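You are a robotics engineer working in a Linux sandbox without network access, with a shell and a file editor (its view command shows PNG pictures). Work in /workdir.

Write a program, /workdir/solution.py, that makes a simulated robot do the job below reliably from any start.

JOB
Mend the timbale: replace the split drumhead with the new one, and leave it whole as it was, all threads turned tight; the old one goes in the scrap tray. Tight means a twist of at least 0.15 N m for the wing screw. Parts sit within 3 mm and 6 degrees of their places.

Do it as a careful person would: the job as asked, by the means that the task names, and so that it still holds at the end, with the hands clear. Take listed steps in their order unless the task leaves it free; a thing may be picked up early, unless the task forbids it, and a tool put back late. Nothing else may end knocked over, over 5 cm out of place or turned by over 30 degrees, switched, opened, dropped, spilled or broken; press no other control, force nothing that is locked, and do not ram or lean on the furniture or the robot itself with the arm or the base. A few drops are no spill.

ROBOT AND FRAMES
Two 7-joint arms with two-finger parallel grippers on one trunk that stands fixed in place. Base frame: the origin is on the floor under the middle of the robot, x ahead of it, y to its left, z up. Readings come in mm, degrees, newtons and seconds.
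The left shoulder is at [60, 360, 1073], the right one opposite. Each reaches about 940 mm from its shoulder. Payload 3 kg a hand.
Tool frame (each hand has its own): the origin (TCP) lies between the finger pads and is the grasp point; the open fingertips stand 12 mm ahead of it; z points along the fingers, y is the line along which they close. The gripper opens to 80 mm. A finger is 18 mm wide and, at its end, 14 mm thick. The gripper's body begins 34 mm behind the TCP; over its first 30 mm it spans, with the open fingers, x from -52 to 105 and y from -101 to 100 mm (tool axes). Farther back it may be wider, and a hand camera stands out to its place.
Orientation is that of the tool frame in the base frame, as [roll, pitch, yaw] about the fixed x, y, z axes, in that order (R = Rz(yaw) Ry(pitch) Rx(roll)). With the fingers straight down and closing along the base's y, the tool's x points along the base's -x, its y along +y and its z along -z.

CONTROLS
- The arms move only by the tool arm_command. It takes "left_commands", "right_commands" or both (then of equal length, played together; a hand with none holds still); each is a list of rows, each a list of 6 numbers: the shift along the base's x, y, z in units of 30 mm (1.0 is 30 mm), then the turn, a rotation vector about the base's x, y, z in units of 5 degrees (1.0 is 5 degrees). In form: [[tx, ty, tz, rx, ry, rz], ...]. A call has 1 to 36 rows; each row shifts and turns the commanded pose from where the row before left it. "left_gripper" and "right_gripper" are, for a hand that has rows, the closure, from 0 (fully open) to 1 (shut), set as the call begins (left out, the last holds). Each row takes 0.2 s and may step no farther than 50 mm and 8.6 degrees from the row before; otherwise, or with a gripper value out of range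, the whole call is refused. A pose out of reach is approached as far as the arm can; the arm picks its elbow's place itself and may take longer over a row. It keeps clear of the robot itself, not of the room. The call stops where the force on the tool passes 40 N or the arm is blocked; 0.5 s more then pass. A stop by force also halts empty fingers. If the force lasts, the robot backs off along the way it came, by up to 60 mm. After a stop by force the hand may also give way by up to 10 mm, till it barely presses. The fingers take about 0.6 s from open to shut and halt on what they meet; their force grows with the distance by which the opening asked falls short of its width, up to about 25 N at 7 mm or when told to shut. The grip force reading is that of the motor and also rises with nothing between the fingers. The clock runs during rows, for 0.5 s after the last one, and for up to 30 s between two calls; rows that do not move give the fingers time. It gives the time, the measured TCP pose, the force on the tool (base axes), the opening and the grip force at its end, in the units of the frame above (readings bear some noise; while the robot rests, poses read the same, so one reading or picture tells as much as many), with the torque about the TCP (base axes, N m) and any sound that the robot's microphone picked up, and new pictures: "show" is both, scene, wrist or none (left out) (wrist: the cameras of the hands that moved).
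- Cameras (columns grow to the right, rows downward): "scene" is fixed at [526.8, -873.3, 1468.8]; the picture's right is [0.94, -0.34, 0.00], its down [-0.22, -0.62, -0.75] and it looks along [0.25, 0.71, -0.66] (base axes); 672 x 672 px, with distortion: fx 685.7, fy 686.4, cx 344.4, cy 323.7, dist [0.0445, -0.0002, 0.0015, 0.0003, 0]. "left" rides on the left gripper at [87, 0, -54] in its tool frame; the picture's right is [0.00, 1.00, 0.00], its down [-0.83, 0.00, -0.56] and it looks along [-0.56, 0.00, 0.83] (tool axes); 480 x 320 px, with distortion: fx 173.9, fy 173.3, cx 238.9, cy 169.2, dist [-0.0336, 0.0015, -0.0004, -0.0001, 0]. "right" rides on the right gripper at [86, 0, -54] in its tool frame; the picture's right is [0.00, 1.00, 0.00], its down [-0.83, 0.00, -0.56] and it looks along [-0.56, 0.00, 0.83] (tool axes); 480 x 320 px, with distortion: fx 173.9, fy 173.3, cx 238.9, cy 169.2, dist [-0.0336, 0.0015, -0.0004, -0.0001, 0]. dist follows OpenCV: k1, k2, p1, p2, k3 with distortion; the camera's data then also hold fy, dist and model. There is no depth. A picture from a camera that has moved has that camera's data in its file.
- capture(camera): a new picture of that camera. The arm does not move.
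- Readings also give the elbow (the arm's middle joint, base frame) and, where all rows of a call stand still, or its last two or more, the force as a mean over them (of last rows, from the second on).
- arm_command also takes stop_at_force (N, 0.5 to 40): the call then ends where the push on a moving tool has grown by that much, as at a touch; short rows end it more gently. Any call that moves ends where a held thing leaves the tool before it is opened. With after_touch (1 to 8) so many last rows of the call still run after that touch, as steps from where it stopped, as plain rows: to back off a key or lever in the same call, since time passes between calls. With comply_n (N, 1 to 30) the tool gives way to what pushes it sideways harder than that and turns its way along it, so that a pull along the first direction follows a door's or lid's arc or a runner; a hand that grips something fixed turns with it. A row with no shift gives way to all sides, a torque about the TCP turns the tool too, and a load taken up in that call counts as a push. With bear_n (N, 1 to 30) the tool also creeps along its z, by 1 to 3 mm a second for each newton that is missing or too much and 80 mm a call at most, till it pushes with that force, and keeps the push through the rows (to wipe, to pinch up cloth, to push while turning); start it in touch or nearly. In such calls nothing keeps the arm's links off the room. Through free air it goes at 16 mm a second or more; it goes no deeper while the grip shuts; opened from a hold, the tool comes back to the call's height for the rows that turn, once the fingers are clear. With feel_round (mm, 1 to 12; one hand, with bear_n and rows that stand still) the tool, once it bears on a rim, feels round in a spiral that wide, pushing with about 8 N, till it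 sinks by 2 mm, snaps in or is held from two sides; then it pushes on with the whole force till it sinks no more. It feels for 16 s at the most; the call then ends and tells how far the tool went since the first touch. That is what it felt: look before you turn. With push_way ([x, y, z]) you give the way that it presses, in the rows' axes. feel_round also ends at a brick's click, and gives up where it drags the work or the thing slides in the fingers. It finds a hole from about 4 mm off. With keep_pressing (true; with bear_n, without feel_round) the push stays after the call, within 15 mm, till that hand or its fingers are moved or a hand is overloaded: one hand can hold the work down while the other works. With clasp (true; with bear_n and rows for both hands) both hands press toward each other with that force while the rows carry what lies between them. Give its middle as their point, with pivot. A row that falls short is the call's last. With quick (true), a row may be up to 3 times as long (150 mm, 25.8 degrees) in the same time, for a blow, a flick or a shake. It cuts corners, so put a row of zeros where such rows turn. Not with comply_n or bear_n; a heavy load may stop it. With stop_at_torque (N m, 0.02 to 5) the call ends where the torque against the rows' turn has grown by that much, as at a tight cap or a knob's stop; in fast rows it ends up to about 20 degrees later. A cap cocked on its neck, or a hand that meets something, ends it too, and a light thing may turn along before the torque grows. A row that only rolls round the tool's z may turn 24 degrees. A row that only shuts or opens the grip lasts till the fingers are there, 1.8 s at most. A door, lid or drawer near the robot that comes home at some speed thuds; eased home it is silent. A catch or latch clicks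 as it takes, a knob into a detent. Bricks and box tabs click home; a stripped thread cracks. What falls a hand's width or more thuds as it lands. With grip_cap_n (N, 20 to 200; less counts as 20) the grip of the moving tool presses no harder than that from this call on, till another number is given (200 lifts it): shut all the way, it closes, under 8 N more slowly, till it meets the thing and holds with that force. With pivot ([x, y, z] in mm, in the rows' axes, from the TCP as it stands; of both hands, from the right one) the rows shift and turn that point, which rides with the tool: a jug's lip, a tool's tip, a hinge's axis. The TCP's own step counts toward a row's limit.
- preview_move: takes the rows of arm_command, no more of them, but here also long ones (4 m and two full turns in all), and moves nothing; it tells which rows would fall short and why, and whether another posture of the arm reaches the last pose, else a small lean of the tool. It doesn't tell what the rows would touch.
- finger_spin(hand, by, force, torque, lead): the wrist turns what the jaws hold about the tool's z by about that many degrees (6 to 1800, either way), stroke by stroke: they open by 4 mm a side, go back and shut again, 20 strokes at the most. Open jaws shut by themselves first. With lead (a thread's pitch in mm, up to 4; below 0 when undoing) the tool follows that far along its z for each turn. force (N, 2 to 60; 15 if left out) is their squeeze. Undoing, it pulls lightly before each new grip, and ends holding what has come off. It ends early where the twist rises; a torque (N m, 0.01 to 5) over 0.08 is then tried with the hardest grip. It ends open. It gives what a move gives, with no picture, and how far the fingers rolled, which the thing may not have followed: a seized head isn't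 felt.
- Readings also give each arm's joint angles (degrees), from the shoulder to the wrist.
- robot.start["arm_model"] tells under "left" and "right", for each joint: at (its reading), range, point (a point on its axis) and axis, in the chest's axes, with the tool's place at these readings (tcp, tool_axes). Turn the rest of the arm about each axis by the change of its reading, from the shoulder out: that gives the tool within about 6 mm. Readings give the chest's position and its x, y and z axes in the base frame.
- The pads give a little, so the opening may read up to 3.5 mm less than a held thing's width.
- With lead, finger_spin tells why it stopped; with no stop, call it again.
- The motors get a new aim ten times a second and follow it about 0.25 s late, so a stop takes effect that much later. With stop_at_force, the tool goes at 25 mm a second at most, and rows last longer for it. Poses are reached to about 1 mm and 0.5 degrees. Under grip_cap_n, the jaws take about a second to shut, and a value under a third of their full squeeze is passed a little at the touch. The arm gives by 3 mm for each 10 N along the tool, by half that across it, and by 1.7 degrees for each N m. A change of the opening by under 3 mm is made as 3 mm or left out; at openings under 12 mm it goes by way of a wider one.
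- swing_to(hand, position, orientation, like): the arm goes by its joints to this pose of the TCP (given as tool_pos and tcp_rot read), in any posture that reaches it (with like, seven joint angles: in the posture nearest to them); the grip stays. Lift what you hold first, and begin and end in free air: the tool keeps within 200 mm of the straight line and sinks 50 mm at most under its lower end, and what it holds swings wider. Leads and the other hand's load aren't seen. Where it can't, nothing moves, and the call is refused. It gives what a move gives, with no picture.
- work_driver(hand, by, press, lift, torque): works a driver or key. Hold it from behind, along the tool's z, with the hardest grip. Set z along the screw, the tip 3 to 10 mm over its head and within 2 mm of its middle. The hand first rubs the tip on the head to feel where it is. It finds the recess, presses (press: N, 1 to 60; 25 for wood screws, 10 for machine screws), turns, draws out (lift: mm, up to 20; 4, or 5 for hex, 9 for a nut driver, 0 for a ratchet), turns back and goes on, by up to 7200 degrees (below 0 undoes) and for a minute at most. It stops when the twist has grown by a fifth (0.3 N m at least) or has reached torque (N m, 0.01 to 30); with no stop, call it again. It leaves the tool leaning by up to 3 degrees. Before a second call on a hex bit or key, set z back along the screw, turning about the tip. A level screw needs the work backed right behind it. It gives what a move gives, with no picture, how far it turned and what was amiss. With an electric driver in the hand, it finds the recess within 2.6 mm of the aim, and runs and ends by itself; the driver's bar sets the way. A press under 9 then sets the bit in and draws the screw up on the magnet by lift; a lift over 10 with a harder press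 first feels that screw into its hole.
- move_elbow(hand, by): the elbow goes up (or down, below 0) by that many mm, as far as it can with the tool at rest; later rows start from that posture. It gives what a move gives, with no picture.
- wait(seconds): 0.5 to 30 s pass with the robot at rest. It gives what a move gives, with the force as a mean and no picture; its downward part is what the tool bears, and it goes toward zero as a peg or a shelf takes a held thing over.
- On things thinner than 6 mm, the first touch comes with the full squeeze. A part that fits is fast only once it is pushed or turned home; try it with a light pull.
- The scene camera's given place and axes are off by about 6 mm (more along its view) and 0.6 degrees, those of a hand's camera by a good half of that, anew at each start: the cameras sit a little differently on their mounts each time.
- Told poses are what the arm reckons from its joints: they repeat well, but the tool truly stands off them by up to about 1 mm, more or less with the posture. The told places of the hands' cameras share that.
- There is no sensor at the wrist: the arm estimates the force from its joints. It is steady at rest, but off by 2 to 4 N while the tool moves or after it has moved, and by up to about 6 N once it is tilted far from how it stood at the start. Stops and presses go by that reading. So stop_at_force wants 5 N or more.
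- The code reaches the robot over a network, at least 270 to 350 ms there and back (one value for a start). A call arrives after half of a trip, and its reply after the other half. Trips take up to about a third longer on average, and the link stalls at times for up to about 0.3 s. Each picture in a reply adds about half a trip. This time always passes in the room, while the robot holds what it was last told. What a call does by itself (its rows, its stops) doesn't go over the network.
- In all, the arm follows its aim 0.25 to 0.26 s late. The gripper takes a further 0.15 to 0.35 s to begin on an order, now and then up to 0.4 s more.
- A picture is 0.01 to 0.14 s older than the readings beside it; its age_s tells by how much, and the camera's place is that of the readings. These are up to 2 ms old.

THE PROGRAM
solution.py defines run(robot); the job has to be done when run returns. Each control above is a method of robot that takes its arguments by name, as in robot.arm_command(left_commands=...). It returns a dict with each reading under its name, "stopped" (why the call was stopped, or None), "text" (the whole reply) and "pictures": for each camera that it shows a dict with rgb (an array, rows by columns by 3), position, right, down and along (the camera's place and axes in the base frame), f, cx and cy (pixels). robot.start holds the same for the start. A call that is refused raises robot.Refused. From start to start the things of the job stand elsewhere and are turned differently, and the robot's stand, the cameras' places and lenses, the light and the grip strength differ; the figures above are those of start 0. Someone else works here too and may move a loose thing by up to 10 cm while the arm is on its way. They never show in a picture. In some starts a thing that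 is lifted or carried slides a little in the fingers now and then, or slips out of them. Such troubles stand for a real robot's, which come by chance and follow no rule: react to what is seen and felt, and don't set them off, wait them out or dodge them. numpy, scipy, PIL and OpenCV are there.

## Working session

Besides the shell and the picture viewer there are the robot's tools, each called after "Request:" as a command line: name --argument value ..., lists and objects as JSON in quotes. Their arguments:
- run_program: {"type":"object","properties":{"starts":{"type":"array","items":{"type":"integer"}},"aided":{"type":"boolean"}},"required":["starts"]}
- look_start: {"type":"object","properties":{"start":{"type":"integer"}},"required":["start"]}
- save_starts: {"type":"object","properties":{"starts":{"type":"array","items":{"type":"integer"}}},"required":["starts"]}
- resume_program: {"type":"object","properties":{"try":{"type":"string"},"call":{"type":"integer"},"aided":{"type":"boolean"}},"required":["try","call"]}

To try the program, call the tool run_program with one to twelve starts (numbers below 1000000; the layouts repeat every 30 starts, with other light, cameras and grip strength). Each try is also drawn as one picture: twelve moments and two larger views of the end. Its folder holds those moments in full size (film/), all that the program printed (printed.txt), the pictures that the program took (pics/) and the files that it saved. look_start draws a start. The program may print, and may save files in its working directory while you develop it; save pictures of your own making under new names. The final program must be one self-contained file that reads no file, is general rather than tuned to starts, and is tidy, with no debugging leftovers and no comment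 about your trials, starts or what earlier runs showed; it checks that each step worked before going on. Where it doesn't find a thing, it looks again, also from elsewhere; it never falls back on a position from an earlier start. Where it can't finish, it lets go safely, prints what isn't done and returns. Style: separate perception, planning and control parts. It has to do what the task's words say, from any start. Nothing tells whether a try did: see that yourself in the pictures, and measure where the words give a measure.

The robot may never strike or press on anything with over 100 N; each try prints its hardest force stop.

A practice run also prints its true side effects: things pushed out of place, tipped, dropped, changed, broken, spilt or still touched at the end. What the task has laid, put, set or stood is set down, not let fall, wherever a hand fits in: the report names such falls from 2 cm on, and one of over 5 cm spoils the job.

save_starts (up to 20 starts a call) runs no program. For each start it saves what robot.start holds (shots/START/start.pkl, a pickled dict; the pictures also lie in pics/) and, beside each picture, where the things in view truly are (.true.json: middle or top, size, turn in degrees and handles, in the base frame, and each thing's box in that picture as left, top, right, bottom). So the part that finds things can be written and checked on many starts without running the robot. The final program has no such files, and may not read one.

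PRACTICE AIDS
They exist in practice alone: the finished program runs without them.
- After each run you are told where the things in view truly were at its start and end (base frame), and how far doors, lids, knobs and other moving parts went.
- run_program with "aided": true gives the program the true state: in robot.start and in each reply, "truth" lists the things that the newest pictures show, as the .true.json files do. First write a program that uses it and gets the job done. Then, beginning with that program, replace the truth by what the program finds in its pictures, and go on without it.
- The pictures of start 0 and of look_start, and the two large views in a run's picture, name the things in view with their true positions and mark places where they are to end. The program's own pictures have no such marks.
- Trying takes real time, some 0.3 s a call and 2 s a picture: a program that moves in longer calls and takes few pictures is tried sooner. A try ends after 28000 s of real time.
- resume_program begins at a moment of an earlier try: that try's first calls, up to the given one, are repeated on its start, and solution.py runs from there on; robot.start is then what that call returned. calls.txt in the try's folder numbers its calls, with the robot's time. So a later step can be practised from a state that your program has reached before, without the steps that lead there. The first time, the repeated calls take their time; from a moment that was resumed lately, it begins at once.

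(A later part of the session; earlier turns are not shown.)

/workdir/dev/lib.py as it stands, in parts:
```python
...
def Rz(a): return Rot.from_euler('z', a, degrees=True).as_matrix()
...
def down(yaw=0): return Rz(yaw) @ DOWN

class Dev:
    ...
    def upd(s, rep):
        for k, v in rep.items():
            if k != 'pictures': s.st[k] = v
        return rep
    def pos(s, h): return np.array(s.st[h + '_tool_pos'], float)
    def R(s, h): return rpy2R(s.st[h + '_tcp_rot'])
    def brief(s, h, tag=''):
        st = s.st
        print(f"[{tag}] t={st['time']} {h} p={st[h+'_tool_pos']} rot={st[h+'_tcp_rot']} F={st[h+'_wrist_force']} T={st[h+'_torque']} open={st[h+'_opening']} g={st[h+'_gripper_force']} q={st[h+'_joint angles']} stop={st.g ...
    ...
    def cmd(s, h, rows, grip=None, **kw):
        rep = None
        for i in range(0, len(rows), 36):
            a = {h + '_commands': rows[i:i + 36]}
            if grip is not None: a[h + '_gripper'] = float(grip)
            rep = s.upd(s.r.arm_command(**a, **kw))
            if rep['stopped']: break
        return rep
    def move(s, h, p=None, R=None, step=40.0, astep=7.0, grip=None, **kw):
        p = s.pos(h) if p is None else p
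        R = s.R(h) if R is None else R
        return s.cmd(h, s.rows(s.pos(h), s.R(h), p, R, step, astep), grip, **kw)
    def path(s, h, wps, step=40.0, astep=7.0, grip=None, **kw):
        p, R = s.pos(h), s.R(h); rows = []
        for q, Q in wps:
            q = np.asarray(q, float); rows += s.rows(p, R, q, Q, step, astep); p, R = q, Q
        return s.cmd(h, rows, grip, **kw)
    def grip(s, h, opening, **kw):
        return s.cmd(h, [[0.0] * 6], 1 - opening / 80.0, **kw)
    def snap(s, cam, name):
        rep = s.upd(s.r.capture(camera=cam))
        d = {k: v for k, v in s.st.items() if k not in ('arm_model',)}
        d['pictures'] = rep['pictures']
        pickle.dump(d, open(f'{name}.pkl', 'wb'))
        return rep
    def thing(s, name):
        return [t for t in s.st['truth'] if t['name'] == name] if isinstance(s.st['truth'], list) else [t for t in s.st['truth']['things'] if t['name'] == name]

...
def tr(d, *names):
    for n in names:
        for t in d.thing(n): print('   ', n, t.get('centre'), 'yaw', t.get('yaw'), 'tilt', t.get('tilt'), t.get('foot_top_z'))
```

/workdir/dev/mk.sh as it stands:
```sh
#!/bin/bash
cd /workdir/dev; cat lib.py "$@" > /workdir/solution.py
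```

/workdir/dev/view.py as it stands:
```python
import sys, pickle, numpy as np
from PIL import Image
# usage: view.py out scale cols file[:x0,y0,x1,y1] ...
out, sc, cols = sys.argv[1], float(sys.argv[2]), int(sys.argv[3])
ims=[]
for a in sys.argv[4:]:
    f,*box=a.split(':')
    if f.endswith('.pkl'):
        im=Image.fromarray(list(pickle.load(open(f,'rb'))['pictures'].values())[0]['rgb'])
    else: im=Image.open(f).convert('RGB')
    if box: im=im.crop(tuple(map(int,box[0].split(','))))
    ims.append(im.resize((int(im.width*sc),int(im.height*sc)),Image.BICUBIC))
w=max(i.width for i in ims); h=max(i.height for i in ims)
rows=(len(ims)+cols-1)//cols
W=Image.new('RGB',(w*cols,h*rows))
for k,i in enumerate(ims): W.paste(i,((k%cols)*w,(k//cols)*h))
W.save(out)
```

```bash
cd /workdir; cat > dev/pr.sh <<'EOF'
#!/bin/bash
# compact print of a run's log
sed -e 's/the force on the tool changed by as much as was asked.*/FORCE/' -e 's/ T=\[[^]]*\]//' "$1/printed.txt" | cut -c1-${2:-220}
EOF
chmod +x dev/pr.sh; for s in 3 9; do dev/pr.sh runs/007_start$s | grep -E "^(shell|\[at\]|\[spin|\[down|\[home|\['|\[\")" ; echo; done
```

```text
shell [710. -30. 843.] -90.0
[at] t=11.8 right p=[780.7, -100.5, 868.3] rot=[179.9, 0.0, -90.0] F=[0.3, -0.7, 0.5] open=35.7 g=0.0 q=[10.8, 54.8, 14.2, 65.5, -13.1, 61.3, -64.5] stop=None
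[spin] t=84.9 right p=[780.5, -100.5, 870.1] rot=[180.0, 0.1, 40.6] F=[1.8, -0.4, -0.5] open=33.4 g=0.2 q=[-0.7, 59.3, 34.0, 64.4, -32.0, 65.2, -187.5] stop=None
['chest axes: [[1.0, 0.0, 0.0], [0.0, 1.0, 0.0], [0.0, 0.0, 1.0]]', 'fingers rolled: -711.0', 'strokes: 5'] 61.9798686504364
[spin] t=151.7 right p=[780.6, -101.3, 872.6] rot=[179.7, -0.3, 40.8] F=[1.7, -0.3, 0.6] open=33.4 g=0.0 q=[-0.5, 58.3, 33.1, 65.5, -31.2, 64.2, -187.9] stop=None
['chest axes: [[1.0, 0.0, 0.0], [0.0, 1.0, 0.0], [0.0, 0.0, 1.0]]', 'fingers rolled: -550.0', 'strokes: 6'] 112.91211175918579
[spin] t=222.3 right p=[780.5, -101.2, 874.2] rot=[-179.8, 0.5, 40.7] F=[1.8, -0.3, 0.2] open=32.7 g=0.2 q=[-0.1, 58.8, 33.1, 64.0, -30.7, 65.9, -188.3] stop=None
['chest axes: [[1.0, 0.0, 0.0], [0.0, 1.0, 0.0], [0.0, 0.0, 1.0]]', 'fingers rolled: -720.0', 'strokes: 5'] 157.46021914482117
[down] t=224.3 right p=[780.5, -101.5, 869.2] rot=[-179.8, 0.5, 40.7] F=[0.9, -1.2, 1.2] open=32.7 g=0.1 q=[-0.1, 59.2, 32.9, 64.0, -30.9, 65.5, -188.2] stop=None
[home] t=234.1 right p=[449.0, -420.3, 1050.7] rot=[180.0, -0.2, 180.0] F=[2.5, 0.0, 0.4] open=29.6 g=0.0 q=[-13.2, -25.8, 4.2, 148.0, 2.2, 57.9, -10.6] stop=None
shell [710. -31. 843.] -90.0
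[at] t=241.6 right p=[640.4, -101.1, 868.0] rot=[-179.6, 0.0, -90.0] F=[1.0, -0.6, 0.4] open=35.3 g=0.1 q=[1.7, 32.5, 23.9, 107.8, -18.7, 43.2, -54.0] stop=None
[spin] t=320.6 right p=[640.2, -101.4, 869.2] rot=[-179.7, -0.6, -77.9] F=[1.8, -0.9, -0.3] open=33.1 g=0.1 q=[2.4, 32.2, 23.3, 107.7, -18.7, 43.6, -65.9] stop=None
['chest axes: [[1.0, 0.0, 0.0], [0.0, 1.0, 0.0], [0.0, 0.0, 1.0]]', 'fingers rolled: -546.0', 'strokes: 6'] 225.4251365661621
[spin] t=395.0 right p=[639.5, -101.3, 871.3] rot=[179.7, -0.4, 63.3] F=[1.1, -0.4, 0.0] open=33.8 g=0.0 q=[-18.1, 40.7, 46.6, 106.5, -38.6, 49.4, -195.5] stop=None
['chest axes: [[1.0, 0.0, 0.0], [0.0, 1.0, 0.0], [0.0, 0.0, 1.0]]', 'fingers rolled: -860.0', 'strokes: 6'] 277.6421482563019
[spin] t=465.4 right p=[639.4, -101.5, 873.1] rot=[180.0, -0.5, 64.4] F=[1.3, -0.5, -0.1] open=33.4 g=0.1 q=[-18.5, 40.6, 47.0, 106.6, -38.2, 49.5, -196.9] stop=None
['chest axes: [[1.0, 0.0, 0.0], [0.0, 1.0, 0.0], [0.0, 0.0, 1.0]]', 'fingers rolled: -720.0', 'strokes: 5'] 323.456928730011
[down] t=467.4 right p=[639.0, -101.2, 867.6] rot=[180.0, -0.5, 64.4] F=[0.7, 0.0, 0.0] open=33.4 g=0.2 q=[-18.2, 41.1, 46.6, 106.5, -38.7, 49.1, -196.7] stop=None
[home] t=478.0 right p=[450.6, -418.4, 1050.9] rot=[-180.0, 0.0, 179.8] F=[1.1, 0.8, -0.2] open=29.6 g=0.2 q=[-30.0, -27.2, 20.5, 147.6, 10.8, 58.5, -17.0] stop=None
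shell [710. -32. 843.] -90.0
[at] t=485.8 left p=[779.9, 38.7, 867.8] rot=[-180.0, -0.2, -90.3] F=[2.2, -2.6, -0.3] open=35.7 g=0.1 q=[26.4, 60.7, -4.5, 53.4, 4.5, 65.9, 112.1] stop=None
[spin] t=557.6 left p=[777.5, 44.5, 871.5] rot=[-179.8, -0.5, -101.0] F=[1.3, -3.0, 2.2] open=33.4 g=0.0 q=[28.6, 58.8, -8.8, 56.9, 8.8, 64.6, 99.3] stop=None
['chest axes: [[1.0, 0.0, 0.0], [0.0, 1.0, 0.0], [0.0, 0.0, 1.0]]', 'fingers rolled: -710.0', 'strokes: 5'] 388.4684782028198
[spin] t=627.5 left p=[777.3, 44.1, 872.9] rot=[-179.7, 0.2, -101.0] F=[2.2, -0.9, 0.0] open=32.7 g=0.0 q=[29.7, 58.9, -10.6, 56.7, 9.8, 64.9, 99.1] stop=None
['chest axes: [[1.0, 0.0, 0.0], [0.0, 1.0, 0.0], [0.0, 0.0, 1.0]]', 'fingers rolled: -720.0', 'strokes: 5'] 436.48484086990356
[spin] t=696.1 left p=[777.6, 43.9, 880.1] rot=[179.7, 0.8, -101.4] F=[1.1, -0.6, -1.5] open=5.3 g=20.8 q=[29.8, 59.3, -10.9, 54.7, 9.5, 67.2, 99.1] stop=it has come off its thread and is still held
['fingers rolled: -720.0', 'strokes: 5', 'stopped: it has come off its thread and is still held'] 486.51500177383423
[down] t=698.0 left p=[777.7, 43.8, 875.7] rot=[179.7, 0.8, -101.4] F=[1.7, -0.7, -1.0] open=5.3 g=40.4 q=[29.8, 59.7, -10.9, 54.8, 9.5, 66.8, 99.1] stop=None
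[home] t=705.1 left p=[449.2, 419.0, 1050.3] rot=[-179.7, 0.2, 179.7] F=[2.6, -2.2, 0.7] open=30.0 g=0.0 q=[10.0, -27.1, -18.0, 148.1, -9.2, 58.0, -1.5] stop=None
shell [687.   6. 843.] -112.0
[at] t=712.6 left p=[648.1, 97.6, 867.5] rot=[-179.9, -0.1, -90.0] F=[0.6, -1.7, -1.3] open=36.1 g=0.1 q=[30.2, 31.4, -6.6, 106.0, 5.1, 42.7, 110.8] stop=None
[spin] t=779.4 left p=[648.2, 98.9, 869.7] rot=[179.8, 0.1, -80.6] F=[1.1, -1.4, -0.4] open=33.4 g=0.0 q=[36.6, 31.9, -13.7, 105.7, 10.5, 43.8, 116.7] stop=None
['chest axes: [[1.0, 0.0, 0.0], [0.0, 1.0, 0.0], [0.0, 0.0, 1.0]]', 'fingers rolled: -560.0', 'strokes: 6'] 552.5017943382263
[spin] t=849.7 left p=[648.2, 98.7, 871.0] rot=[-179.9, -0.2, -70.0] F=[0.0, -3.0, -1.7] open=33.4 g=0.0 q=[52.0, 35.2, -30.6, 105.3, 24.3, 45.9, 118.7] stop=None
['chest axes: [[1.0, 0.0, 0.0], [0.0, 1.0, 0.0], [0.0, 0.0, 1.0]]', 'fingers rolled: -730.0', 'strokes: 5'] 605.9350852966309
[spin] t=919.3 left p=[648.0, 100.5, 874.9] rot=[-179.9, 0.3, 120.5] F=[-2.8, 2.4, 1.3] open=5.3 g=39.6 q=[14.4, 30.8, 10.1, 106.2, -7.1, 43.5, -31.2] stop=the force on the tool passed its limit at 40 N (the readings are
['stopped: the force on the tool passed its limit at 40 N (the readings are from after the stop); the commanded pose is now the measured one', 'fingers rolled: -570.0', 'strokes: 5'] 655.5508334636688
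[down] t=921.2 left p=[648.0, 100.5, 874.9] rot=[-179.9, 0.2, 120.5] F=[0.3, 1.0, -1.2] open=5.3 g=40.0 q=[14.4, 30.7, 10.1, 106.3, -7.2, 43.5, -31.2] stop=stopped in row 3 (left hand): FORCE
[home] t=927.5 left p=[449.6, 420.2, 1050.3] rot=[-179.9, 0.4, -179.9] F=[0.8, -1.7, -0.4] open=30.0 g=0.0 q=[-0.3, -26.2, -8.2, 148.3, -4.2, 57.3, -5.4] stop=None

shell [710.  70. 843.] -90.0
[at] t=12.4 left p=[780.1, -0.4, 868.5] rot=[-180.0, 0.0, -89.9] F=[-1.3, -0.4, -0.5] open=35.9 g=0.0 q=[26.2, 70.7, 1.2, 35.0, -1.1, 74.4, 116.9] stop=None
[spin] t=87.6 left p=[779.9, -3.3, 870.6] rot=[-180.0, -0.1, 156.9] F=[-0.4, -0.5, -1.3] open=32.4 g=0.0 q=[25.4, 72.6, 4.2, 31.1, -4.0, 76.5, 4.6] stop=None
['chest axes: [[1.0, 0.0, 0.0], [0.0, 1.0, 0.0], [0.0, 0.0, 1.0]]', 'fingers rolled: -427.0', 'strokes: 7'] 55.74590563774109
[spin] t=151.8 left p=[780.1, -4.4, 871.2] rot=[-179.7, 0.0, 158.7] F=[-0.6, -0.3, -0.8] open=9.7 g=0.1 q=[25.8, 73.3, 3.2, 29.9, -2.9, 76.9, 6.0] stop=the grip shut on nothing
['fingers rolled: -376.0', 'strokes: 6', 'stopped: the grip shut on nothing'] 103.87726902961731
[spin] t=214.6 left p=[780.5, -6.5, 872.0] rot=[-179.7, 0.0, -118.6] F=[0.5, 1.2, -1.3] open=32.4 g=0.1 q=[29.0, 73.5, -6.8, 29.6, 6.7, 76.8, 87.0] stop=None
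['chest axes: [[1.0, 0.0, 0.0], [0.0, 1.0, 0.0], [0.0, 0.0, 1.0]]', 'fingers rolled: -326.0', 'strokes: 6'] 148.95330595970154
[down] t=216.4 left p=[780.0, -6.5, 866.4] rot=[-179.8, 0.0, -118.6] F=[0.1, 0.6, 0.0] open=32.4 g=0.1 q=[29.0, 73.9, -6.8, 29.6, 6.7, 76.4, 87.0] stop=None
[home] t=223.5 left p=[448.8, 420.1, 1049.3] rot=[-179.8, 0.2, 180.0] F=[-0.4, -1.3, 0.6] open=29.4 g=0.1 q=[9.1, -27.0, -17.3, 148.2, -8.8, 57.9, -1.7] stop=None
shell [711.  64. 843.] -90.0
[at] t=231.4 right p=[640.8, -6.2, 868.3] rot=[-179.6, 0.2, -89.7] F=[-1.3, 0.2, 2.2] open=35.9 g=0.0 q=[16.3, 38.0, 17.3, 96.4, -14.4, 47.4, -50.4] stop=None
[spin] t=303.3 right p=[640.5, -6.2, 871.1] rot=[179.7, -0.5, 75.8] F=[0.4, 0.0, -0.4] open=33.5 g=0.1 q=[-6.7, 47.8, 46.2, 94.7, -40.5, 55.0, -201.6] stop=None
['chest axes: [[1.0, 0.0, 0.0], [0.0, 1.0, 0.0], [0.0, 0.0, 1.0]]', 'fingers rolled: -701.0', 'strokes: 5'] 211.98341703414917
[spin] t=374.0 right p=[640.2, -6.0, 872.6] rot=[-179.7, -0.1, 65.6] F=[-0.3, -0.1, 0.7] open=32.7 g=0.1 q=[-5.7, 47.3, 45.1, 94.2, -38.8, 55.4, -192.5] stop=None
['chest axes: [[1.0, 0.0, 0.0], [0.0, 1.0, 0.0], [0.0, 0.0, 1.0]]', 'fingers rolled: -710.0', 'strokes: 5'] 256.053927898407
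[spin] t=443.7 right p=[640.5, -6.3, 874.6] rot=[-179.5, 0.7, 65.5] F=[0.4, -1.6, 0.2] open=32.4 g=0.2 q=[-5.2, 47.2, 44.9, 93.5, -38.4, 56.8, -192.6] stop=None
['chest axes: [[1.0, 0.0, 0.0], [0.0, 1.0, 0.0], [0.0, 0.0, 1.0]]', 'fingers rolled: -720.0', 'strokes: 5'] 301.72557640075684
[down] t=445.6 right p=[640.5, -6.3, 869.9] rot=[-179.5, 0.7, 65.5] F=[-0.2, -1.4, 0.6] open=32.4 g=0.1 q=[-5.0, 47.7, 44.6, 93.4, -38.7, 56.4, -192.5] stop=None
[home] t=456.2 right p=[449.6, -420.7, 1051.1] rot=[180.0, 0.2, -179.8] F=[-0.5, 0.6, 0.6] open=29.4 g=0.1 q=[-22.8, -26.5, 13.4, 148.0, 7.0, 57.8, -14.7] stop=None
shell [710.  63. 843.] -90.0
[at] t=463.8 left p=[779.9, 132.6, 868.3] rot=[-179.7, -0.1, -90.1] F=[-0.1, 0.4, 0.1] open=35.4 g=0.0 q=[25.0, 51.2, -10.9, 71.4, 10.1, 57.9, 102.7] stop=None
[spin] t=528.2 left p=[780.2, 132.4, 870.5] rot=[179.9, -0.4, -90.4] F=[-0.4, 0.0, -0.2] open=32.4 g=0.1 q=[25.9, 51.6, -12.5, 70.6, 11.9, 59.0, 101.5] stop=None
['chest axes: [[1.0, 0.0, 0.0], [0.0, 1.0, 0.0], [0.0, 0.0, 1.0]]', 'fingers rolled: -541.0', 'strokes: 5'] 356.9185383319855
[spin] t=598.9 left p=[780.2, 134.0, 872.1] rot=[-179.9, -0.7, -90.2] F=[0.2, -0.2, -1.1] open=32.4 g=0.2 q=[26.3, 51.2, -13.3, 71.3, 12.8, 58.6, 101.0] stop=None
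['chest axes: [[1.0, 0.0, 0.0], [0.0, 1.0, 0.0], [0.0, 0.0, 1.0]]', 'fingers rolled: -720.0', 'strokes: 5'] 410.4019989967346
[spin] t=669.9 left p=[780.4, 135.8, 874.5] rot=[-179.9, -0.2, -89.7] F=[-0.4, 0.1, -0.6] open=32.4 g=0.0 q=[26.7, 51.1, -13.8, 71.2, 12.7, 58.9, 101.6] stop=None
['chest axes: [[1.0, 0.0, 0.0], [0.0, 1.0, 0.0], [0.0, 0.0, 1.0]]', 'fingers rolled: -720.0', 'strokes: 5'] 456.07413506507874
[down] t=671.9 left p=[780.3, 135.7, 869.3] rot=[-179.9, -0.2, -89.7] F=[0.7, -0.4, 0.6] open=32.4 g=0.1 q=[26.6, 51.5, -13.7, 71.2, 12.8, 58.5, 101.6] stop=None
[home] t=679.0 left p=[450.0, 420.0, 1049.5] rot=[180.0, 0.1, -179.8] F=[0.3, -1.0, -0.5] open=29.4 g=0.0 q=[9.8, -26.8, -17.8, 148.0, -9.3, 58.0, -1.1] stop=None
shell [711.  66. 843.] -90.0
[at] t=686.1 left p=[641.9, 135.9, 868.0] rot=[180.0, 0.0, -90.2] F=[-0.7, 0.7, -1.2] open=35.4 g=0.1 q=[27.5, 28.5, -6.8, 111.0, 4.9, 40.8, 107.7] stop=None
[spin] t=746.5 left p=[643.7, 139.8, 868.8] rot=[-179.9, 0.1, 19.4] F=[0.8, -1.5, -1.0] open=33.5 g=0.2 q=[-6.8, 32.2, 29.2, 110.0, -22.2, 43.6, -125.7] stop=None
['chest axes: [[1.0, 0.0, 0.0], [0.0, 1.0, 0.0], [0.0, 0.0, 1.0]]', 'fingers rolled: -96.0', 'strokes: 4'] 506.0004596710205
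[spin] t=814.7 left p=[642.0, 140.6, 870.5] rot=[180.0, -0.4, -70.1] F=[-0.7, -1.4, -1.6] open=45.6 g=0.1 q=[43.5, 30.2, -24.1, 111.0, 18.4, 42.1, 118.5] stop=None
['chest axes: [[1.0, 0.0, 0.0], [0.0, 1.0, 0.0], [0.0, 0.0, 1.0]]', 'fingers rolled: -990.0', 'strokes: 6'] 561.5884082317352
[spin] t=877.3 left p=[642.1, 140.1, 872.0] rot=[-179.6, -0.1, -70.4] F=[-0.1, 0.0, -1.5] open=46.7 g=0.1 q=[43.1, 29.9, -23.5, 111.2, 17.0, 41.9, 119.3] stop=None
['chest axes: [[1.0, 0.0, 0.0], [0.0, 1.0, 0.0], [0.0, 0.0, 1.0]]', 'fingers rolled: -720.0', 'strokes: 5'] 607.7827365398407
[down] t=879.2 left p=[642.6, 140.0, 867.8] rot=[-179.6, -0.2, -70.4] F=[-0.2, 0.1, -1.5] open=46.7 g=0.0 q=[48.9, 32.1, -29.7, 110.7, 22.7, 42.6, 115.7] stop=None
[home] t=886.1 left p=[448.3, 420.8, 1049.2] rot=[179.8, 0.1, -179.8] F=[-1.1, 1.1, -1.3] open=29.7 g=0.1 q=[32.7, -33.1, -39.1, 147.4, -23.3, 61.4, 10.3] stop=None
```

```bash
cd /workdir && dev/pr.sh runs/007_start0 | grep -E "^(\['|\[\")" | cut -d, -f10- | cut -c1-150; R=runs/007_start0; python3 dev/view.py /tmp/a.png 2 2 $R/h1.pkl $R/h2.pkl
```

```text
 'fingers rolled: -671.0', 'strokes: 6'] 49.82583689689636
 'fingers rolled: -550.0', 'strokes: 6'] 100.85867834091187
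 'fingers rolled: -720.0', 'strokes: 5'] 144.65718054771423
 'fingers rolled: -691.0', 'strokes: 6'] 200.43407464027405
 'fingers rolled: -720.0', 'strokes: 5'] 245.06485986709595
 'fingers rolled: -550.0', 'strokes: 6'] 287.58214044570923
 'fingers rolled: -681.0', 'strokes: 6'] 349.2359969615936
 'fingers rolled: -550.0', 'strokes: 6'] 398.61301279067993
 'fingers rolled: -710.0', 'strokes: 5'] 445.99041843414307
 'fingers rolled: -701.0', 'strokes: 6'] 507.011892080307
 'fingers rolled: -550.0', 'strokes: 6'] 556.5153474807739
 'fingers rolled: -720.0', 'strokes: 5'] 603.0390913486481
```

View /tmp/a.png

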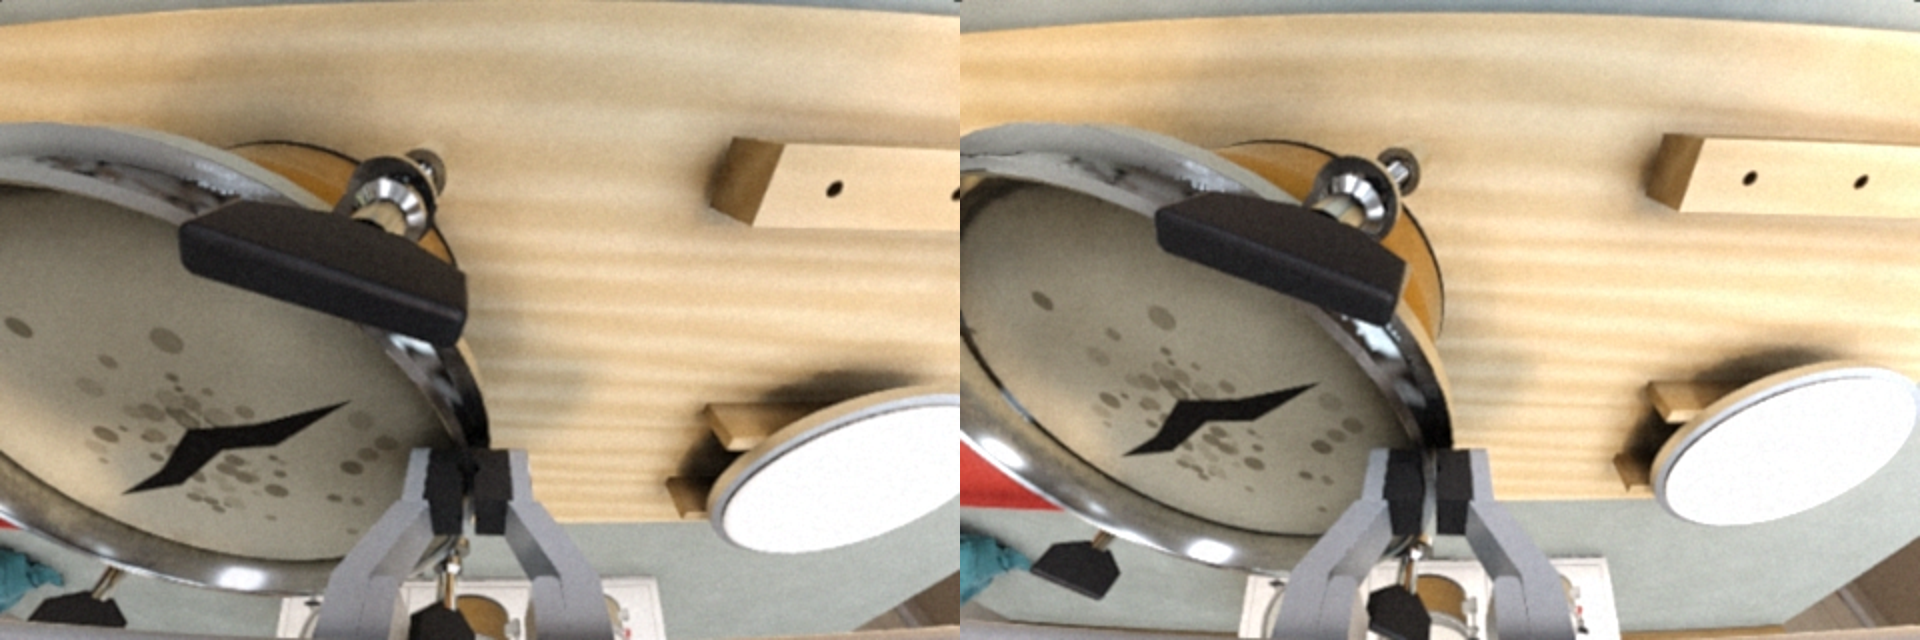

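```bash
cd /workdir/dev && cat >> lib.py <<'EOF'

HOME = {'left': [450, 420, 1050], 'right': [450, -420, 1050]}
SH = {'left': np.array([60, 360.]), 'right': np.array([60, -360.])}
SG = {'left': 1, 'right': -1}
Z6 = [0.0] * 6
def q7(d, h): return d.st[h + '_joint angles'][6]
def yaw_of(d, h):
    x = d.R(h)[:, 0]; y = math.degrees(math.atan2(-x[1], -x[0])); guess = SG[h] * (q7(d, h) - 20)
    return y + 360 * round((guess - y) / 360)
def roll_rows(a, dz=0.0, step=23.0):
    n = max(1, int(math.ceil(abs(a) / step)))
    return [[0, 0, dz / n / 30, 0, 0, a / n / 5]] * n
def goyaw(d, h, pts, yaw, step=40, **kw):
    y0 = yaw_of(d, h); n = max(1, int(abs(yaw - y0) // 80) + 1); p0 = d.pos(h); p = np.array(pts[0], float)
    wps = [(p0 + (p - p0) * (i + 1) / n, down(y0 + (yaw - y0) * (i + 1) / n)) for i in range(n)] + [(q, down(yaw)) for q in pts[1:]]
    return d.path(h, wps, step=step, **kw)
def short(d, h, tag):
    s = d.st
    print(f"[{tag}] t={s['time']} p={s[h+'_tool_pos']} r={s[h+'_tcp_rot']} F={s[h+'_wrist_force']} Tz={s[h+'_torque'][2]} o={s[h+'_opening']} q7={q7(d,h)} q3={s[h+'_joint angles'][2]} {str(s.get('stopped'))[:60] if s.get('stopped') else ''}", flush=True)
EOF
cat > e5.py <<'EOF'
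def run(robot):
    d = Dev(robot)
    d.move('left', HOME['left'], down(0)); d.move('right', HOME['right'], down(0))
    for sx, sy in ((1, -1), (-1, -1), (1, 1), (-1, 1)):
        d.snap('scene', 's')
        S = (d.thing('drum hoop') or d.thing('split drumhead'))[0]; c = np.array(S['centre']); print('shell', c, S['yaw'])
        p = c + Rz(S['yaw'] + 90) @ np.array([70*sx, 70*sy, 0]); p[2] = 868
        h = min(SH, key=lambda k: np.linalg.norm(SH[k] - p[:2]))
        y = -90
        if h == 'right': y = 90
        goyaw(d, h, [p + [-60, 0, 80], p + [0, 0, 30]], y, grip=0.55)
        d.move(h, p, down(y), step=8); short(d, h, 'at')
        top = 25 if h == 'left' else 155
        total = 0; a = top - y
        while total < 360*6.9:
            d.cmd(h, [Z6]*5 + roll_rows(a, a/360*0.8, 23 if total else 6), 1.0); total += a; short(d, h, f'turn {total}')
            if total > 360*5.6:
                d.cmd(h, [[0, 0, 0.05, 0, 0, 0]]*2 + [Z6]*2); short(d, h, 'pull')
                d.cmd(h, [[0, 0, -0.05, 0, 0, 0]]*2)
            d.cmd(h, [Z6]*4 + roll_rows(-180), 1 - 38/80); a = 180
        d.snap(h, f'off{sx}{sy}'); tr(d, 'wing screw')
        d.move(h, d.pos(h) + [0, 0, 30])
        goyaw(d, h, [p + [-60, 0, 80], HOME[h]], 0)
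    d.snap('scene', 's1'); tr(d, 'wing screw', 'timbale shell', 'drum hoop')
    c = np.array(d.thing('drum hoop')[0]['centre'])
    p = np.array([c[0], c[1] + 81, 853])
    d.path('left', [(p + [-50, 0, 80], down(0)), (p + [0, 0, 30], down(0))], grip=0.7)
    d.move('left', p, down(0), step=2, stop_at_force=6); d.upd(robot.wait(seconds=1)); d.brief('left', 'at hoop')
    d.grip('left', 0); d.brief('left', 'shut')
    d.move('left', p + [0, 0, 25], step=2, stop_at_force=15); d.upd(robot.wait(seconds=1)); d.brief('left', 'up')
    d.snap('left', 'h2'); tr(d, 'drum hoop', 'wing screw')
    d.move('left', p + [0, 0, 70], step=4, stop_at_force=15); d.upd(robot.wait(seconds=1)); d.brief('left', 'up')
    d.snap('left', 'h3'); tr(d, 'drum hoop')
    d.snap('scene', 'h4'); tr(d, 'drum hoop', 'wing screw', 'split drumhead', 'timbale shell')
EOF
./mk.sh e5.py
```

```text
(no output)
```

Request:
run_program --starts '[0,3]' --aided true

```text
start 0: the program ran to its end; ended at 613 s after 190 calls; force stops 0; side effects: td hoop is still touched; picture: runs/008_start0/film.png
truly, at the start (base frame, mm): new drumhead middle [825.0, 190.0, 784.0], turned -90.0 degrees; drum hoop middle [710.0, -130.0, 843.0], turned -90.0 degrees; wing screw middle [780.0, -200.0, 834.0], turned -90.0 degrees; wing screw middle [780.0, -60.0, 834.0], turned -90.0 degrees; wing screw middle [640.0, -60.0, 835.0], turned -90.0 degrees; wing screw middle [640.0, -200.0, 835.0], turned -90.0 degrees; split drumhead middle [710.0, -130.0, 836.0], turned -90.0 degrees; scrap tray top [820.0, -455.0, 753.0], turned -90.0 degrees; timbale shell middle [710.0, -130.0, 794.0], turned -90.0 degrees
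truly, at the end (base frame, mm): new drumhead middle [825.0, 190.0, 784.0], turned -90.0 degrees; drum hoop middle [714.0, -130.0, 911.0], turned -89.0 degrees; wing screw middle [784.0, -199.0, 906.0], turned -14.0 degrees; wing screw middle [782.0, -59.0, 911.0], turned -21.0 degrees; wing screw middle [642.0, -62.0, 898.0], turned -33.0 degrees; wing screw middle [646.0, -202.0, 894.0], turned -46.0 degrees; split drumhead middle [713.0, -129.0, 835.0], turned -91.0 degrees; scrap tray top [820.0, -455.0, 753.0], turned -90.0 degrees; timbale shell middle [711.0, -129.0, 794.0], turned -91.0 degrees; drum board middle [760.0, -130.0, 759.0], turned -90.0 degrees
-103.7 
[turn 2585] t=576.2 p=[641.3, -59.6, 878.9] r=[179.9, 0.4, -24.8] F=[0.1, -0.3, 1.4] Tz=0.0 o=5.6 q7=-92.1 q3=-103.8 
[pull] t=577.9 p=[641.2, -59.6, 881.5] r=[179.9, 0.4, -25.0] F=[-0.2, -0.6, 0.5] Tz=-0.12 o=5.6 q7=-91.9 q3=-103.6 
    wing screw [780.0, -200.0, 839.0] yaw -26.0 tilt 0 [802.0, 877.0]
    wing screw [781.0, -60.0, 839.0] yaw -22.0 tilt 0 [802.0, 877.0]
    wing screw [642.0, -61.0, 840.0] yaw -44.0 tilt 5 [801.0, 878.0]
    wing screw [640.0, -199.0, 840.0] yaw -25.0 tilt 0 [802.0, 877.0]
    wing screw [780.0, -200.0, 839.0] yaw -26.0 tilt 0 [802.0, 877.0]
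    wing screw [781.0, -60.0, 839.0] yaw -22.0 tilt 0 [802.0, 877.0]
    wing screw [642.0, -61.0, 840.0] yaw -44.0 tilt 5 [801.0, 878.0]
    wing screw [640.0, -199.0, 840.0] yaw -25.0 tilt 0 [802.0, 877.0]
    drum hoop [712.0, -130.0, 843.0] yaw -90.0 tilt 0 [832.0, 853.0]
[at hoop] t=599.0 left p=[712.9, -49.0, 853.0] rot=[-180.0, 0.3, -179.9] F=[-0.6, 1.7, 1.6] T=[-0.2, -0.03, -0.07] open=24.4 g=0.1 q=[28.0, 56.2, 6.4, 64.1, -6.3, 59.7, 34.9] stop=None
[shut] t=600.5 left p=[712.5, -48.8, 853.1] rot=[180.0, 0.2, 179.7] F=[-1.8, 2.9, 1.1] T=[-0.15, 0.03, -0.33] open=3.2 g=24.6 q=[28.0, 56.2, 6.5, 64.1, -6.4, 59.9, 34.5] stop=None
[up] t=605.9 left p=[713.0, -48.8, 876.8] rot=[179.7, 0.3, -179.9] F=[0.5, 2.1, -0.9] T=[0.03, 0.16, -0.07] open=3.2 g=25.4 q=[28.2, 54.3, 6.4, 63.8, -6.3, 62.1, 35.0] stop=None
    drum hoop [715.0, -130.0, 863.0] yaw -89.0 tilt 6 [841.0, 885.0]
    wing screw [785.0, -198.0, 858.0] yaw -14.0 tilt 6 [819.0, 897.0]
    wing screw [783.0, -59.0, 863.0] yaw -21.0 tilt 6 [824.0, 902.0]
    wing screw [643.0, -61.0, 851.0] yaw -33.0 tilt 6 [812.0, 889.0]
    wing screw [647.0, -202.0, 845.0] yaw -46.0 tilt 6 [807.0, 884.0]
[up] t=611.6 left p=[712.1, -49.3, 924.4] rot=[-179.9, 0.3, -179.9] F=[-0.6, 1.6, -2.6] T=[0.18, -0.05, -0.1] open=3.2 g=24.3 q=[28.0, 50.7, 6.7, 63.3, -5.8, 66.0, 34.7] stop=None
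    drum hoop [714.0, -130.0, 911.0] yaw -89.0 tilt 6 [889.0, 932.0]
    drum hoop [714.0, -130.0, 911.0] yaw -89.0 tilt 6 [889.0, 932.0]
    wing screw [784.0, -199.0, 906.0] yaw -14.0 tilt 6 [868.0, 945.0]
    wing screw [782.0, -59.0, 911.0] yaw -21.0 tilt 6 [872.0, 950.0]
    wing screw [642.0, -62.0, 898.0] yaw -33.0 tilt 6 [859.0, 937.0]
    wing screw [646.0, -202.0, 894.0] yaw -46.0 tilt 6 [855.0, 932.0]
    split drumhead [713.0, -129.0, 835.0] yaw -91.0 tilt 0 [830.0, 841.0]
    timbale shell [711.0, -129.0, 794.0] yaw -91.0 tilt 0 [749.0, 839.0]

start 3: the program ran to its end; ended at 606 s after 190 calls; force stops 0; side effects: td hoop is still touched; picture: runs/008_start3/film.png
truly, at the start (base frame, mm): new drumhead middle [825.0, 290.0, 784.0], turned -90.0 degrees; drum hoop middle [710.0, -30.0, 843.0], turned -90.0 degrees; wing screw middle [780.0, -100.0, 834.0], turned -90.0 degrees; wing screw middle [780.0, 40.0, 834.0], turned -90.0 degrees; wing screw middle [640.0, 40.0, 835.0], turned -90.0 degrees; wing screw middle [640.0, -100.0, 835.0], turned -90.0 degrees; split drumhead middle [710.0, -30.0, 836.0], turned -90.0 degrees; scrap tray top [820.0, -355.0, 753.0], turned -90.0 degrees; timbale shell middle [710.0, -30.0, 794.0], turned -90.0 degrees; scrap tray middle [820.0, -355.0, 760.0], turned -90.0 degrees; drum board middle [760.0, -30.0, 759.0], turned -90.0 degrees; orange synth lead middle [736.0, -615.0, 742.0]; orange synth plug middle [838.0, -594.0, 745.0], turned -46.0 degrees
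truly, at the end (base frame, mm): new drumhead middle [825.0, 290.0, 784.0], turned -90.0 degrees; drum hoop middle [712.0, -32.0, 912.0], turned -90.0 degrees; wing screw middle [783.0, -100.0, 902.0], turned -26.0 degrees; wing screw middle [781.0, 40.0, 904.0], turned 25.0 degrees; wing screw middle [642.0, 38.0, 905.0], turned 23.0 degrees; wing screw middle [643.0, -102.0, 902.0], turned -23.0 degrees; split drumhead middle [711.0, -31.0, 835.0], turned -89.0 degrees; scrap tray top [820.0, -355.0, 753.0], turned -90.0 degrees; timbale shell middle [711.0, -31.0, 794.0], turned -89.0 degrees; drum board middle [760.0, -30.0, 759.0], turned -90.0 degrees
] Tz=0.14 o=4.9 q7=38.3 q3=-33.2 
[turn 2635] t=565.3 p=[639.3, 37.8, 878.8] r=[179.6, -0.3, -154.6] F=[-1.5, 0.1, -1.5] Tz=0.31 o=4.9 q7=38.8 q3=-32.9 
[pull] t=567.0 p=[639.6, 38.3, 881.4] r=[179.8, -0.1, -155.0] F=[0.8, -1.2, -1.7] Tz=0.24 o=4.9 q7=38.5 q3=-32.9 
    wing screw [782.0, -99.0, 839.0] yaw -26.0 tilt 0 [802.0, 877.0]
    wing screw [779.0, 41.0, 839.0] yaw 25.0 tilt 0 [802.0, 877.0]
    wing screw [640.0, 38.0, 840.0] yaw 25.0 tilt 0 [802.0, 877.0]
    wing screw [642.0, -102.0, 840.0] yaw -25.0 tilt 0 [802.0, 877.0]
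    wing screw [782.0, -99.0, 839.0] yaw -26.0 tilt 0 [802.0, 877.0]
    wing screw [779.0, 41.0, 839.0] yaw 25.0 tilt 0 [802.0, 877.0]
    wing screw [640.0, 38.0, 840.0] yaw 25.0 tilt 0 [802.0, 877.0]
    wing screw [642.0, -102.0, 840.0] yaw -25.0 tilt 0 [802.0, 877.0]
    drum hoop [711.0, -31.0, 843.0] yaw -90.0 tilt 0 [832.0, 853.0]
[at hoop] t=592.6 left p=[710.3, 50.1, 853.4] rot=[-179.9, -0.3, 179.7] F=[0.1, -1.3, 2.5] T=[0.03, 0.03, 0.27] open=23.9 g=0.0 q=[43.4, 48.1, -23.3, 82.9, 21.7, 53.7, 13.7] stop=None
[shut] t=594.1 left p=[710.4, 49.7, 853.6] rot=[179.9, -0.1, 180.0] F=[0.8, -1.6, 3.9] T=[0.18, 0.37, 0.38] open=3.4 g=40.1 q=[43.6, 48.1, -23.5, 82.9, 21.6, 53.6, 14.2] stop=None
[up] t=599.4 left p=[710.2, 49.5, 876.4] rot=[179.7, -0.2, 179.8] F=[1.8, -1.8, -3.9] T=[0.52, 0.19, 0.24] open=3.4 g=40.1 q=[45.1, 46.5, -25.6, 82.8, 22.0, 56.1, 13.8] stop=None
    drum hoop [710.0, -32.0, 864.0] yaw -90.0 tilt 1 [852.0, 877.0]
    wing screw [781.0, -100.0, 855.0] yaw -26.0 tilt 1 [817.0, 893.0]
    wing screw [780.0, 39.0, 857.0] yaw 25.0 tilt 1 [819.0, 895.0]
    wing screw [640.0, 38.0, 857.0] yaw 23.0 tilt 1 [820.0, 895.0]
    wing screw [641.0, -102.0, 855.0] yaw -23.0 tilt 1 [818.0, 893.0]
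[up] t=605.0 left p=[711.9, 49.9, 923.6] rot=[179.7, -0.2, 179.8] F=[0.5, -1.9, -3.8] T=[0.36, 0.01, 0.26] open=3.4 g=39.7 q=[45.3, 42.9, -26.4, 81.6, 20.2, 60.6, 14.7] stop=None
    drum hoop [712.0, -32.0, 912.0] yaw -90.0 tilt 1 [899.0, 924.0]
    drum hoop [712.0, -32.0, 912.0] yaw -90.0 tilt 1 [899.0, 924.0]
    wing screw [783.0, -100.0, 902.0] yaw -26.0 tilt 1 [864.0, 940.0]
    wing screw [781.0, 40.0, 904.0] yaw 25.0 tilt 1 [866.0, 942.0]
    wing screw [642.0, 38.0, 905.0] yaw 23.0 tilt 1 [867.0, 942.0]
    wing screw [643.0, -102.0, 902.0] yaw -23.0 tilt 1 [865.0, 940.0]
    split drumhead [711.0, -31.0, 835.0] yaw -89.0 tilt 0 [830.0, 841.0]
    timbale shell [711.0, -31.0, 794.0] yaw -89.0 tilt 0 [749.0, 839.0]
```

```bash
cd /workdir; dev/pr.sh runs/008_start0 170 | sed -n '2,24p'; dev/pr.sh runs/008_start0 170 | grep -E "turn|at\]" | tail -15 | head -8;  R=runs/008_start0; python3 dev/view.py /tmp/a.png 1.6 2 $R/h3.pkl $R/h4.pkl:60,80,540,400; grep -n "capture" $R/calls.txt | tail -5
```

```text
[at] t=10.6 p=[779.6, -200.2, 867.9] r=[-179.9, 0.1, -90.0] F=[0.0, 1.3, 1.3] Tz=-0.32 o=36.0 q7=-75.8 q3=4.1 
[turn 65] t=15.1 p=[780.3, -200.0, 868.3] r=[-179.7, 0.1, -25.0] F=[0.3, -0.5, 1.4] Tz=-0.03 o=6.4 q7=-135.3 q3=16.2 
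[turn 245] t=23.7 p=[779.5, -199.9, 868.2] r=[-179.9, -0.3, -25.2] F=[0.8, 1.3, -2.0] Tz=-0.17 o=6.4 q7=-134.9 q3=15.8 
[turn 425] t=31.3 p=[779.3, -199.5, 870.8] r=[-179.9, -0.1, -24.9] F=[-3.2, 1.9, 0.4] Tz=-0.17 o=5.6 q7=-135.5 q3=15.8 
[turn 605] t=39.9 p=[779.3, -200.6, 870.8] r=[-179.9, -0.2, -25.1] F=[0.1, 1.0, 0.1] Tz=-0.05 o=5.6 q7=-135.5 q3=15.1 
[turn 785] t=47.6 p=[779.2, -200.5, 871.0] r=[180.0, -0.1, -25.0] F=[0.9, 0.9, 0.2] Tz=-0.31 o=5.6 q7=-135.7 q3=15.2 
[turn 965] t=55.5 p=[779.5, -200.6, 871.6] r=[-179.9, -0.2, -25.0] F=[-0.4, -0.1, -0.4] Tz=-0.17 o=5.6 q7=-135.4 q3=15.5 
[turn 1145] t=63.4 p=[779.7, -200.9, 872.3] r=[-179.9, -0.2, -24.9] F=[-0.7, -0.9, -0.6] Tz=-0.03 o=5.6 q7=-135.6 q3=15.5 
[turn 1325] t=71.5 p=[779.8, -200.5, 873.2] r=[180.0, -0.2, -25.2] F=[-0.9, 0.1, -0.2] Tz=-0.21 o=5.6 q7=-135.5 q3=15.1 
[turn 1505] t=79.2 p=[779.8, -200.5, 873.7] r=[179.9, -0.1, -25.0] F=[0.3, 1.2, 0.5] Tz=-0.24 o=5.6 q7=-135.7 q3=15.1 
[turn 1685] t=88.0 p=[779.9, -200.5, 874.4] r=[-180.0, -0.2, -25.3] F=[0.7, -1.3, -2.6] Tz=-0.1 o=5.6 q7=-135.4 q3=14.9 
[turn 1865] t=96.0 p=[780.8, -200.9, 877.0] r=[179.9, -0.2, -24.9] F=[1.9, 0.0, 0.6] Tz=-0.11 o=5.2 q7=-135.8 q3=15.1 
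[turn 2045] t=104.5 p=[780.5, -200.7, 876.5] r=[-179.7, -0.3, -25.0] F=[3.1, 0.5, 1.1] Tz=-0.02 o=5.6 q7=-135.9 q3=15.2 
[pull] t=106.2 p=[780.0, -200.3, 877.3] r=[-179.9, -0.3, -24.9] F=[-0.4, 0.1, -3.2] Tz=-0.07 o=5.6 q7=-135.7 q3=15.1 
[turn 2225] t=115.3 p=[780.3, -200.5, 878.3] r=[-179.9, -0.3, -24.9] F=[2.1, 0.4, 0.5] Tz=-0.24 o=5.2 q7=-135.9 q3=14.9 
[pull] t=117.0 p=[779.4, -200.0, 880.4] r=[180.0, 0.0, -25.1] F=[-0.8, 0.8, 0.1] Tz=-0.32 o=5.2 q7=-135.8 q3=15.0 
[turn 2405] t=126.0 p=[780.5, -200.8, 879.1] r=[-179.9, -0.5, -24.7] F=[2.1, -0.5, -0.7] Tz=-0.28 o=5.2 q7=-136.0 q3=15.0 
[pull] t=127.7 p=[779.6, -200.1, 881.3] r=[180.0, -0.2, -25.1] F=[0.3, 0.0, -1.3] Tz=-0.26 o=5.2 q7=-135.7 q3=15.0 
[turn 2585] t=136.6 p=[780.3, -200.4, 879.2] r=[-180.0, 0.1, -25.1] F=[0.9, 0.4, 1.2] Tz=-0.06 o=5.2 q7=-135.7 q3=15.3 
[pull] t=138.4 p=[780.1, -200.6, 882.4] r=[179.9, 0.1, -25.3] F=[1.3, 0.3, 0.4] Tz=-0.05 o=5.2 q7=-135.5 q3=15.3 
    wing screw [780.0, -201.0, 839.0] yaw -25.0 tilt 0 [802.0, 877.0]
    wing screw [781.0, -61.0, 834.0] yaw -90.0 tilt 0 [797.0, 872.0]
    wing screw [641.0, -60.0, 835.0] yaw -90.0 tilt 0 [797.0, 872.0]
[turn 65] t=451.5 p=[641.6, -59.2, 868.8] r=[-179.8, 0.2, -24.9] F=[1.5, 2.7, 1.9] Tz=-0.21 o=6.4 q7=-94.4 q3=-112.5 
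[turn 245] t=460.6 p=[640.0, -58.1, 868.1] r=[179.9, 0.5, -24.6] F=[-3.6, 3.7, 0.5] Tz=-0.13 o=6.4 q7=-92.4 q3=-106.0 
[turn 425] t=468.7 p=[640.0, -57.8, 869.3] r=[-179.9, 0.6, -24.7] F=[-3.0, 5.4, 0.9] Tz=-0.17 o=6.4 q7=-92.2 q3=-105.6 
[turn 605] t=477.2 p=[639.8, -58.4, 869.9] r=[180.0, 0.5, -24.7] F=[-4.8, 1.1, 1.2] Tz=-0.18 o=6.4 q7=-92.1 q3=-105.0 
[turn 785] t=485.5 p=[640.0, -57.7, 870.3] r=[179.9, 0.6, -24.7] F=[-2.8, 3.2, 1.0] Tz=-0.14 o=6.4 q7=-92.0 q3=-104.7 
[turn 965] t=493.5 p=[639.1, -57.9, 871.9] r=[179.8, 0.2, -24.6] F=[-5.5, 3.6, 0.5] Tz=-0.02 o=5.6 q7=-91.8 q3=-104.5 
[turn 1145] t=501.7 p=[639.1, -57.7, 872.3] r=[179.9, 0.5, -24.4] F=[-4.9, 4.6, 0.9] Tz=-0.14 o=5.6 q7=-92.1 q3=-104.3 
[turn 1325] t=509.9 p=[639.1, -57.2, 873.1] r=[-180.0, 0.5, -24.3] F=[-4.9, 5.3, -0.9] Tz=-0.2 o=5.6 q7=-92.2 q3=-104.2 
176:176 583.3 s capture
179:179 588.7 s capture
186:186 606.3 s capture
189:189 612.1 s capture
190:190 612.6 s capture
```

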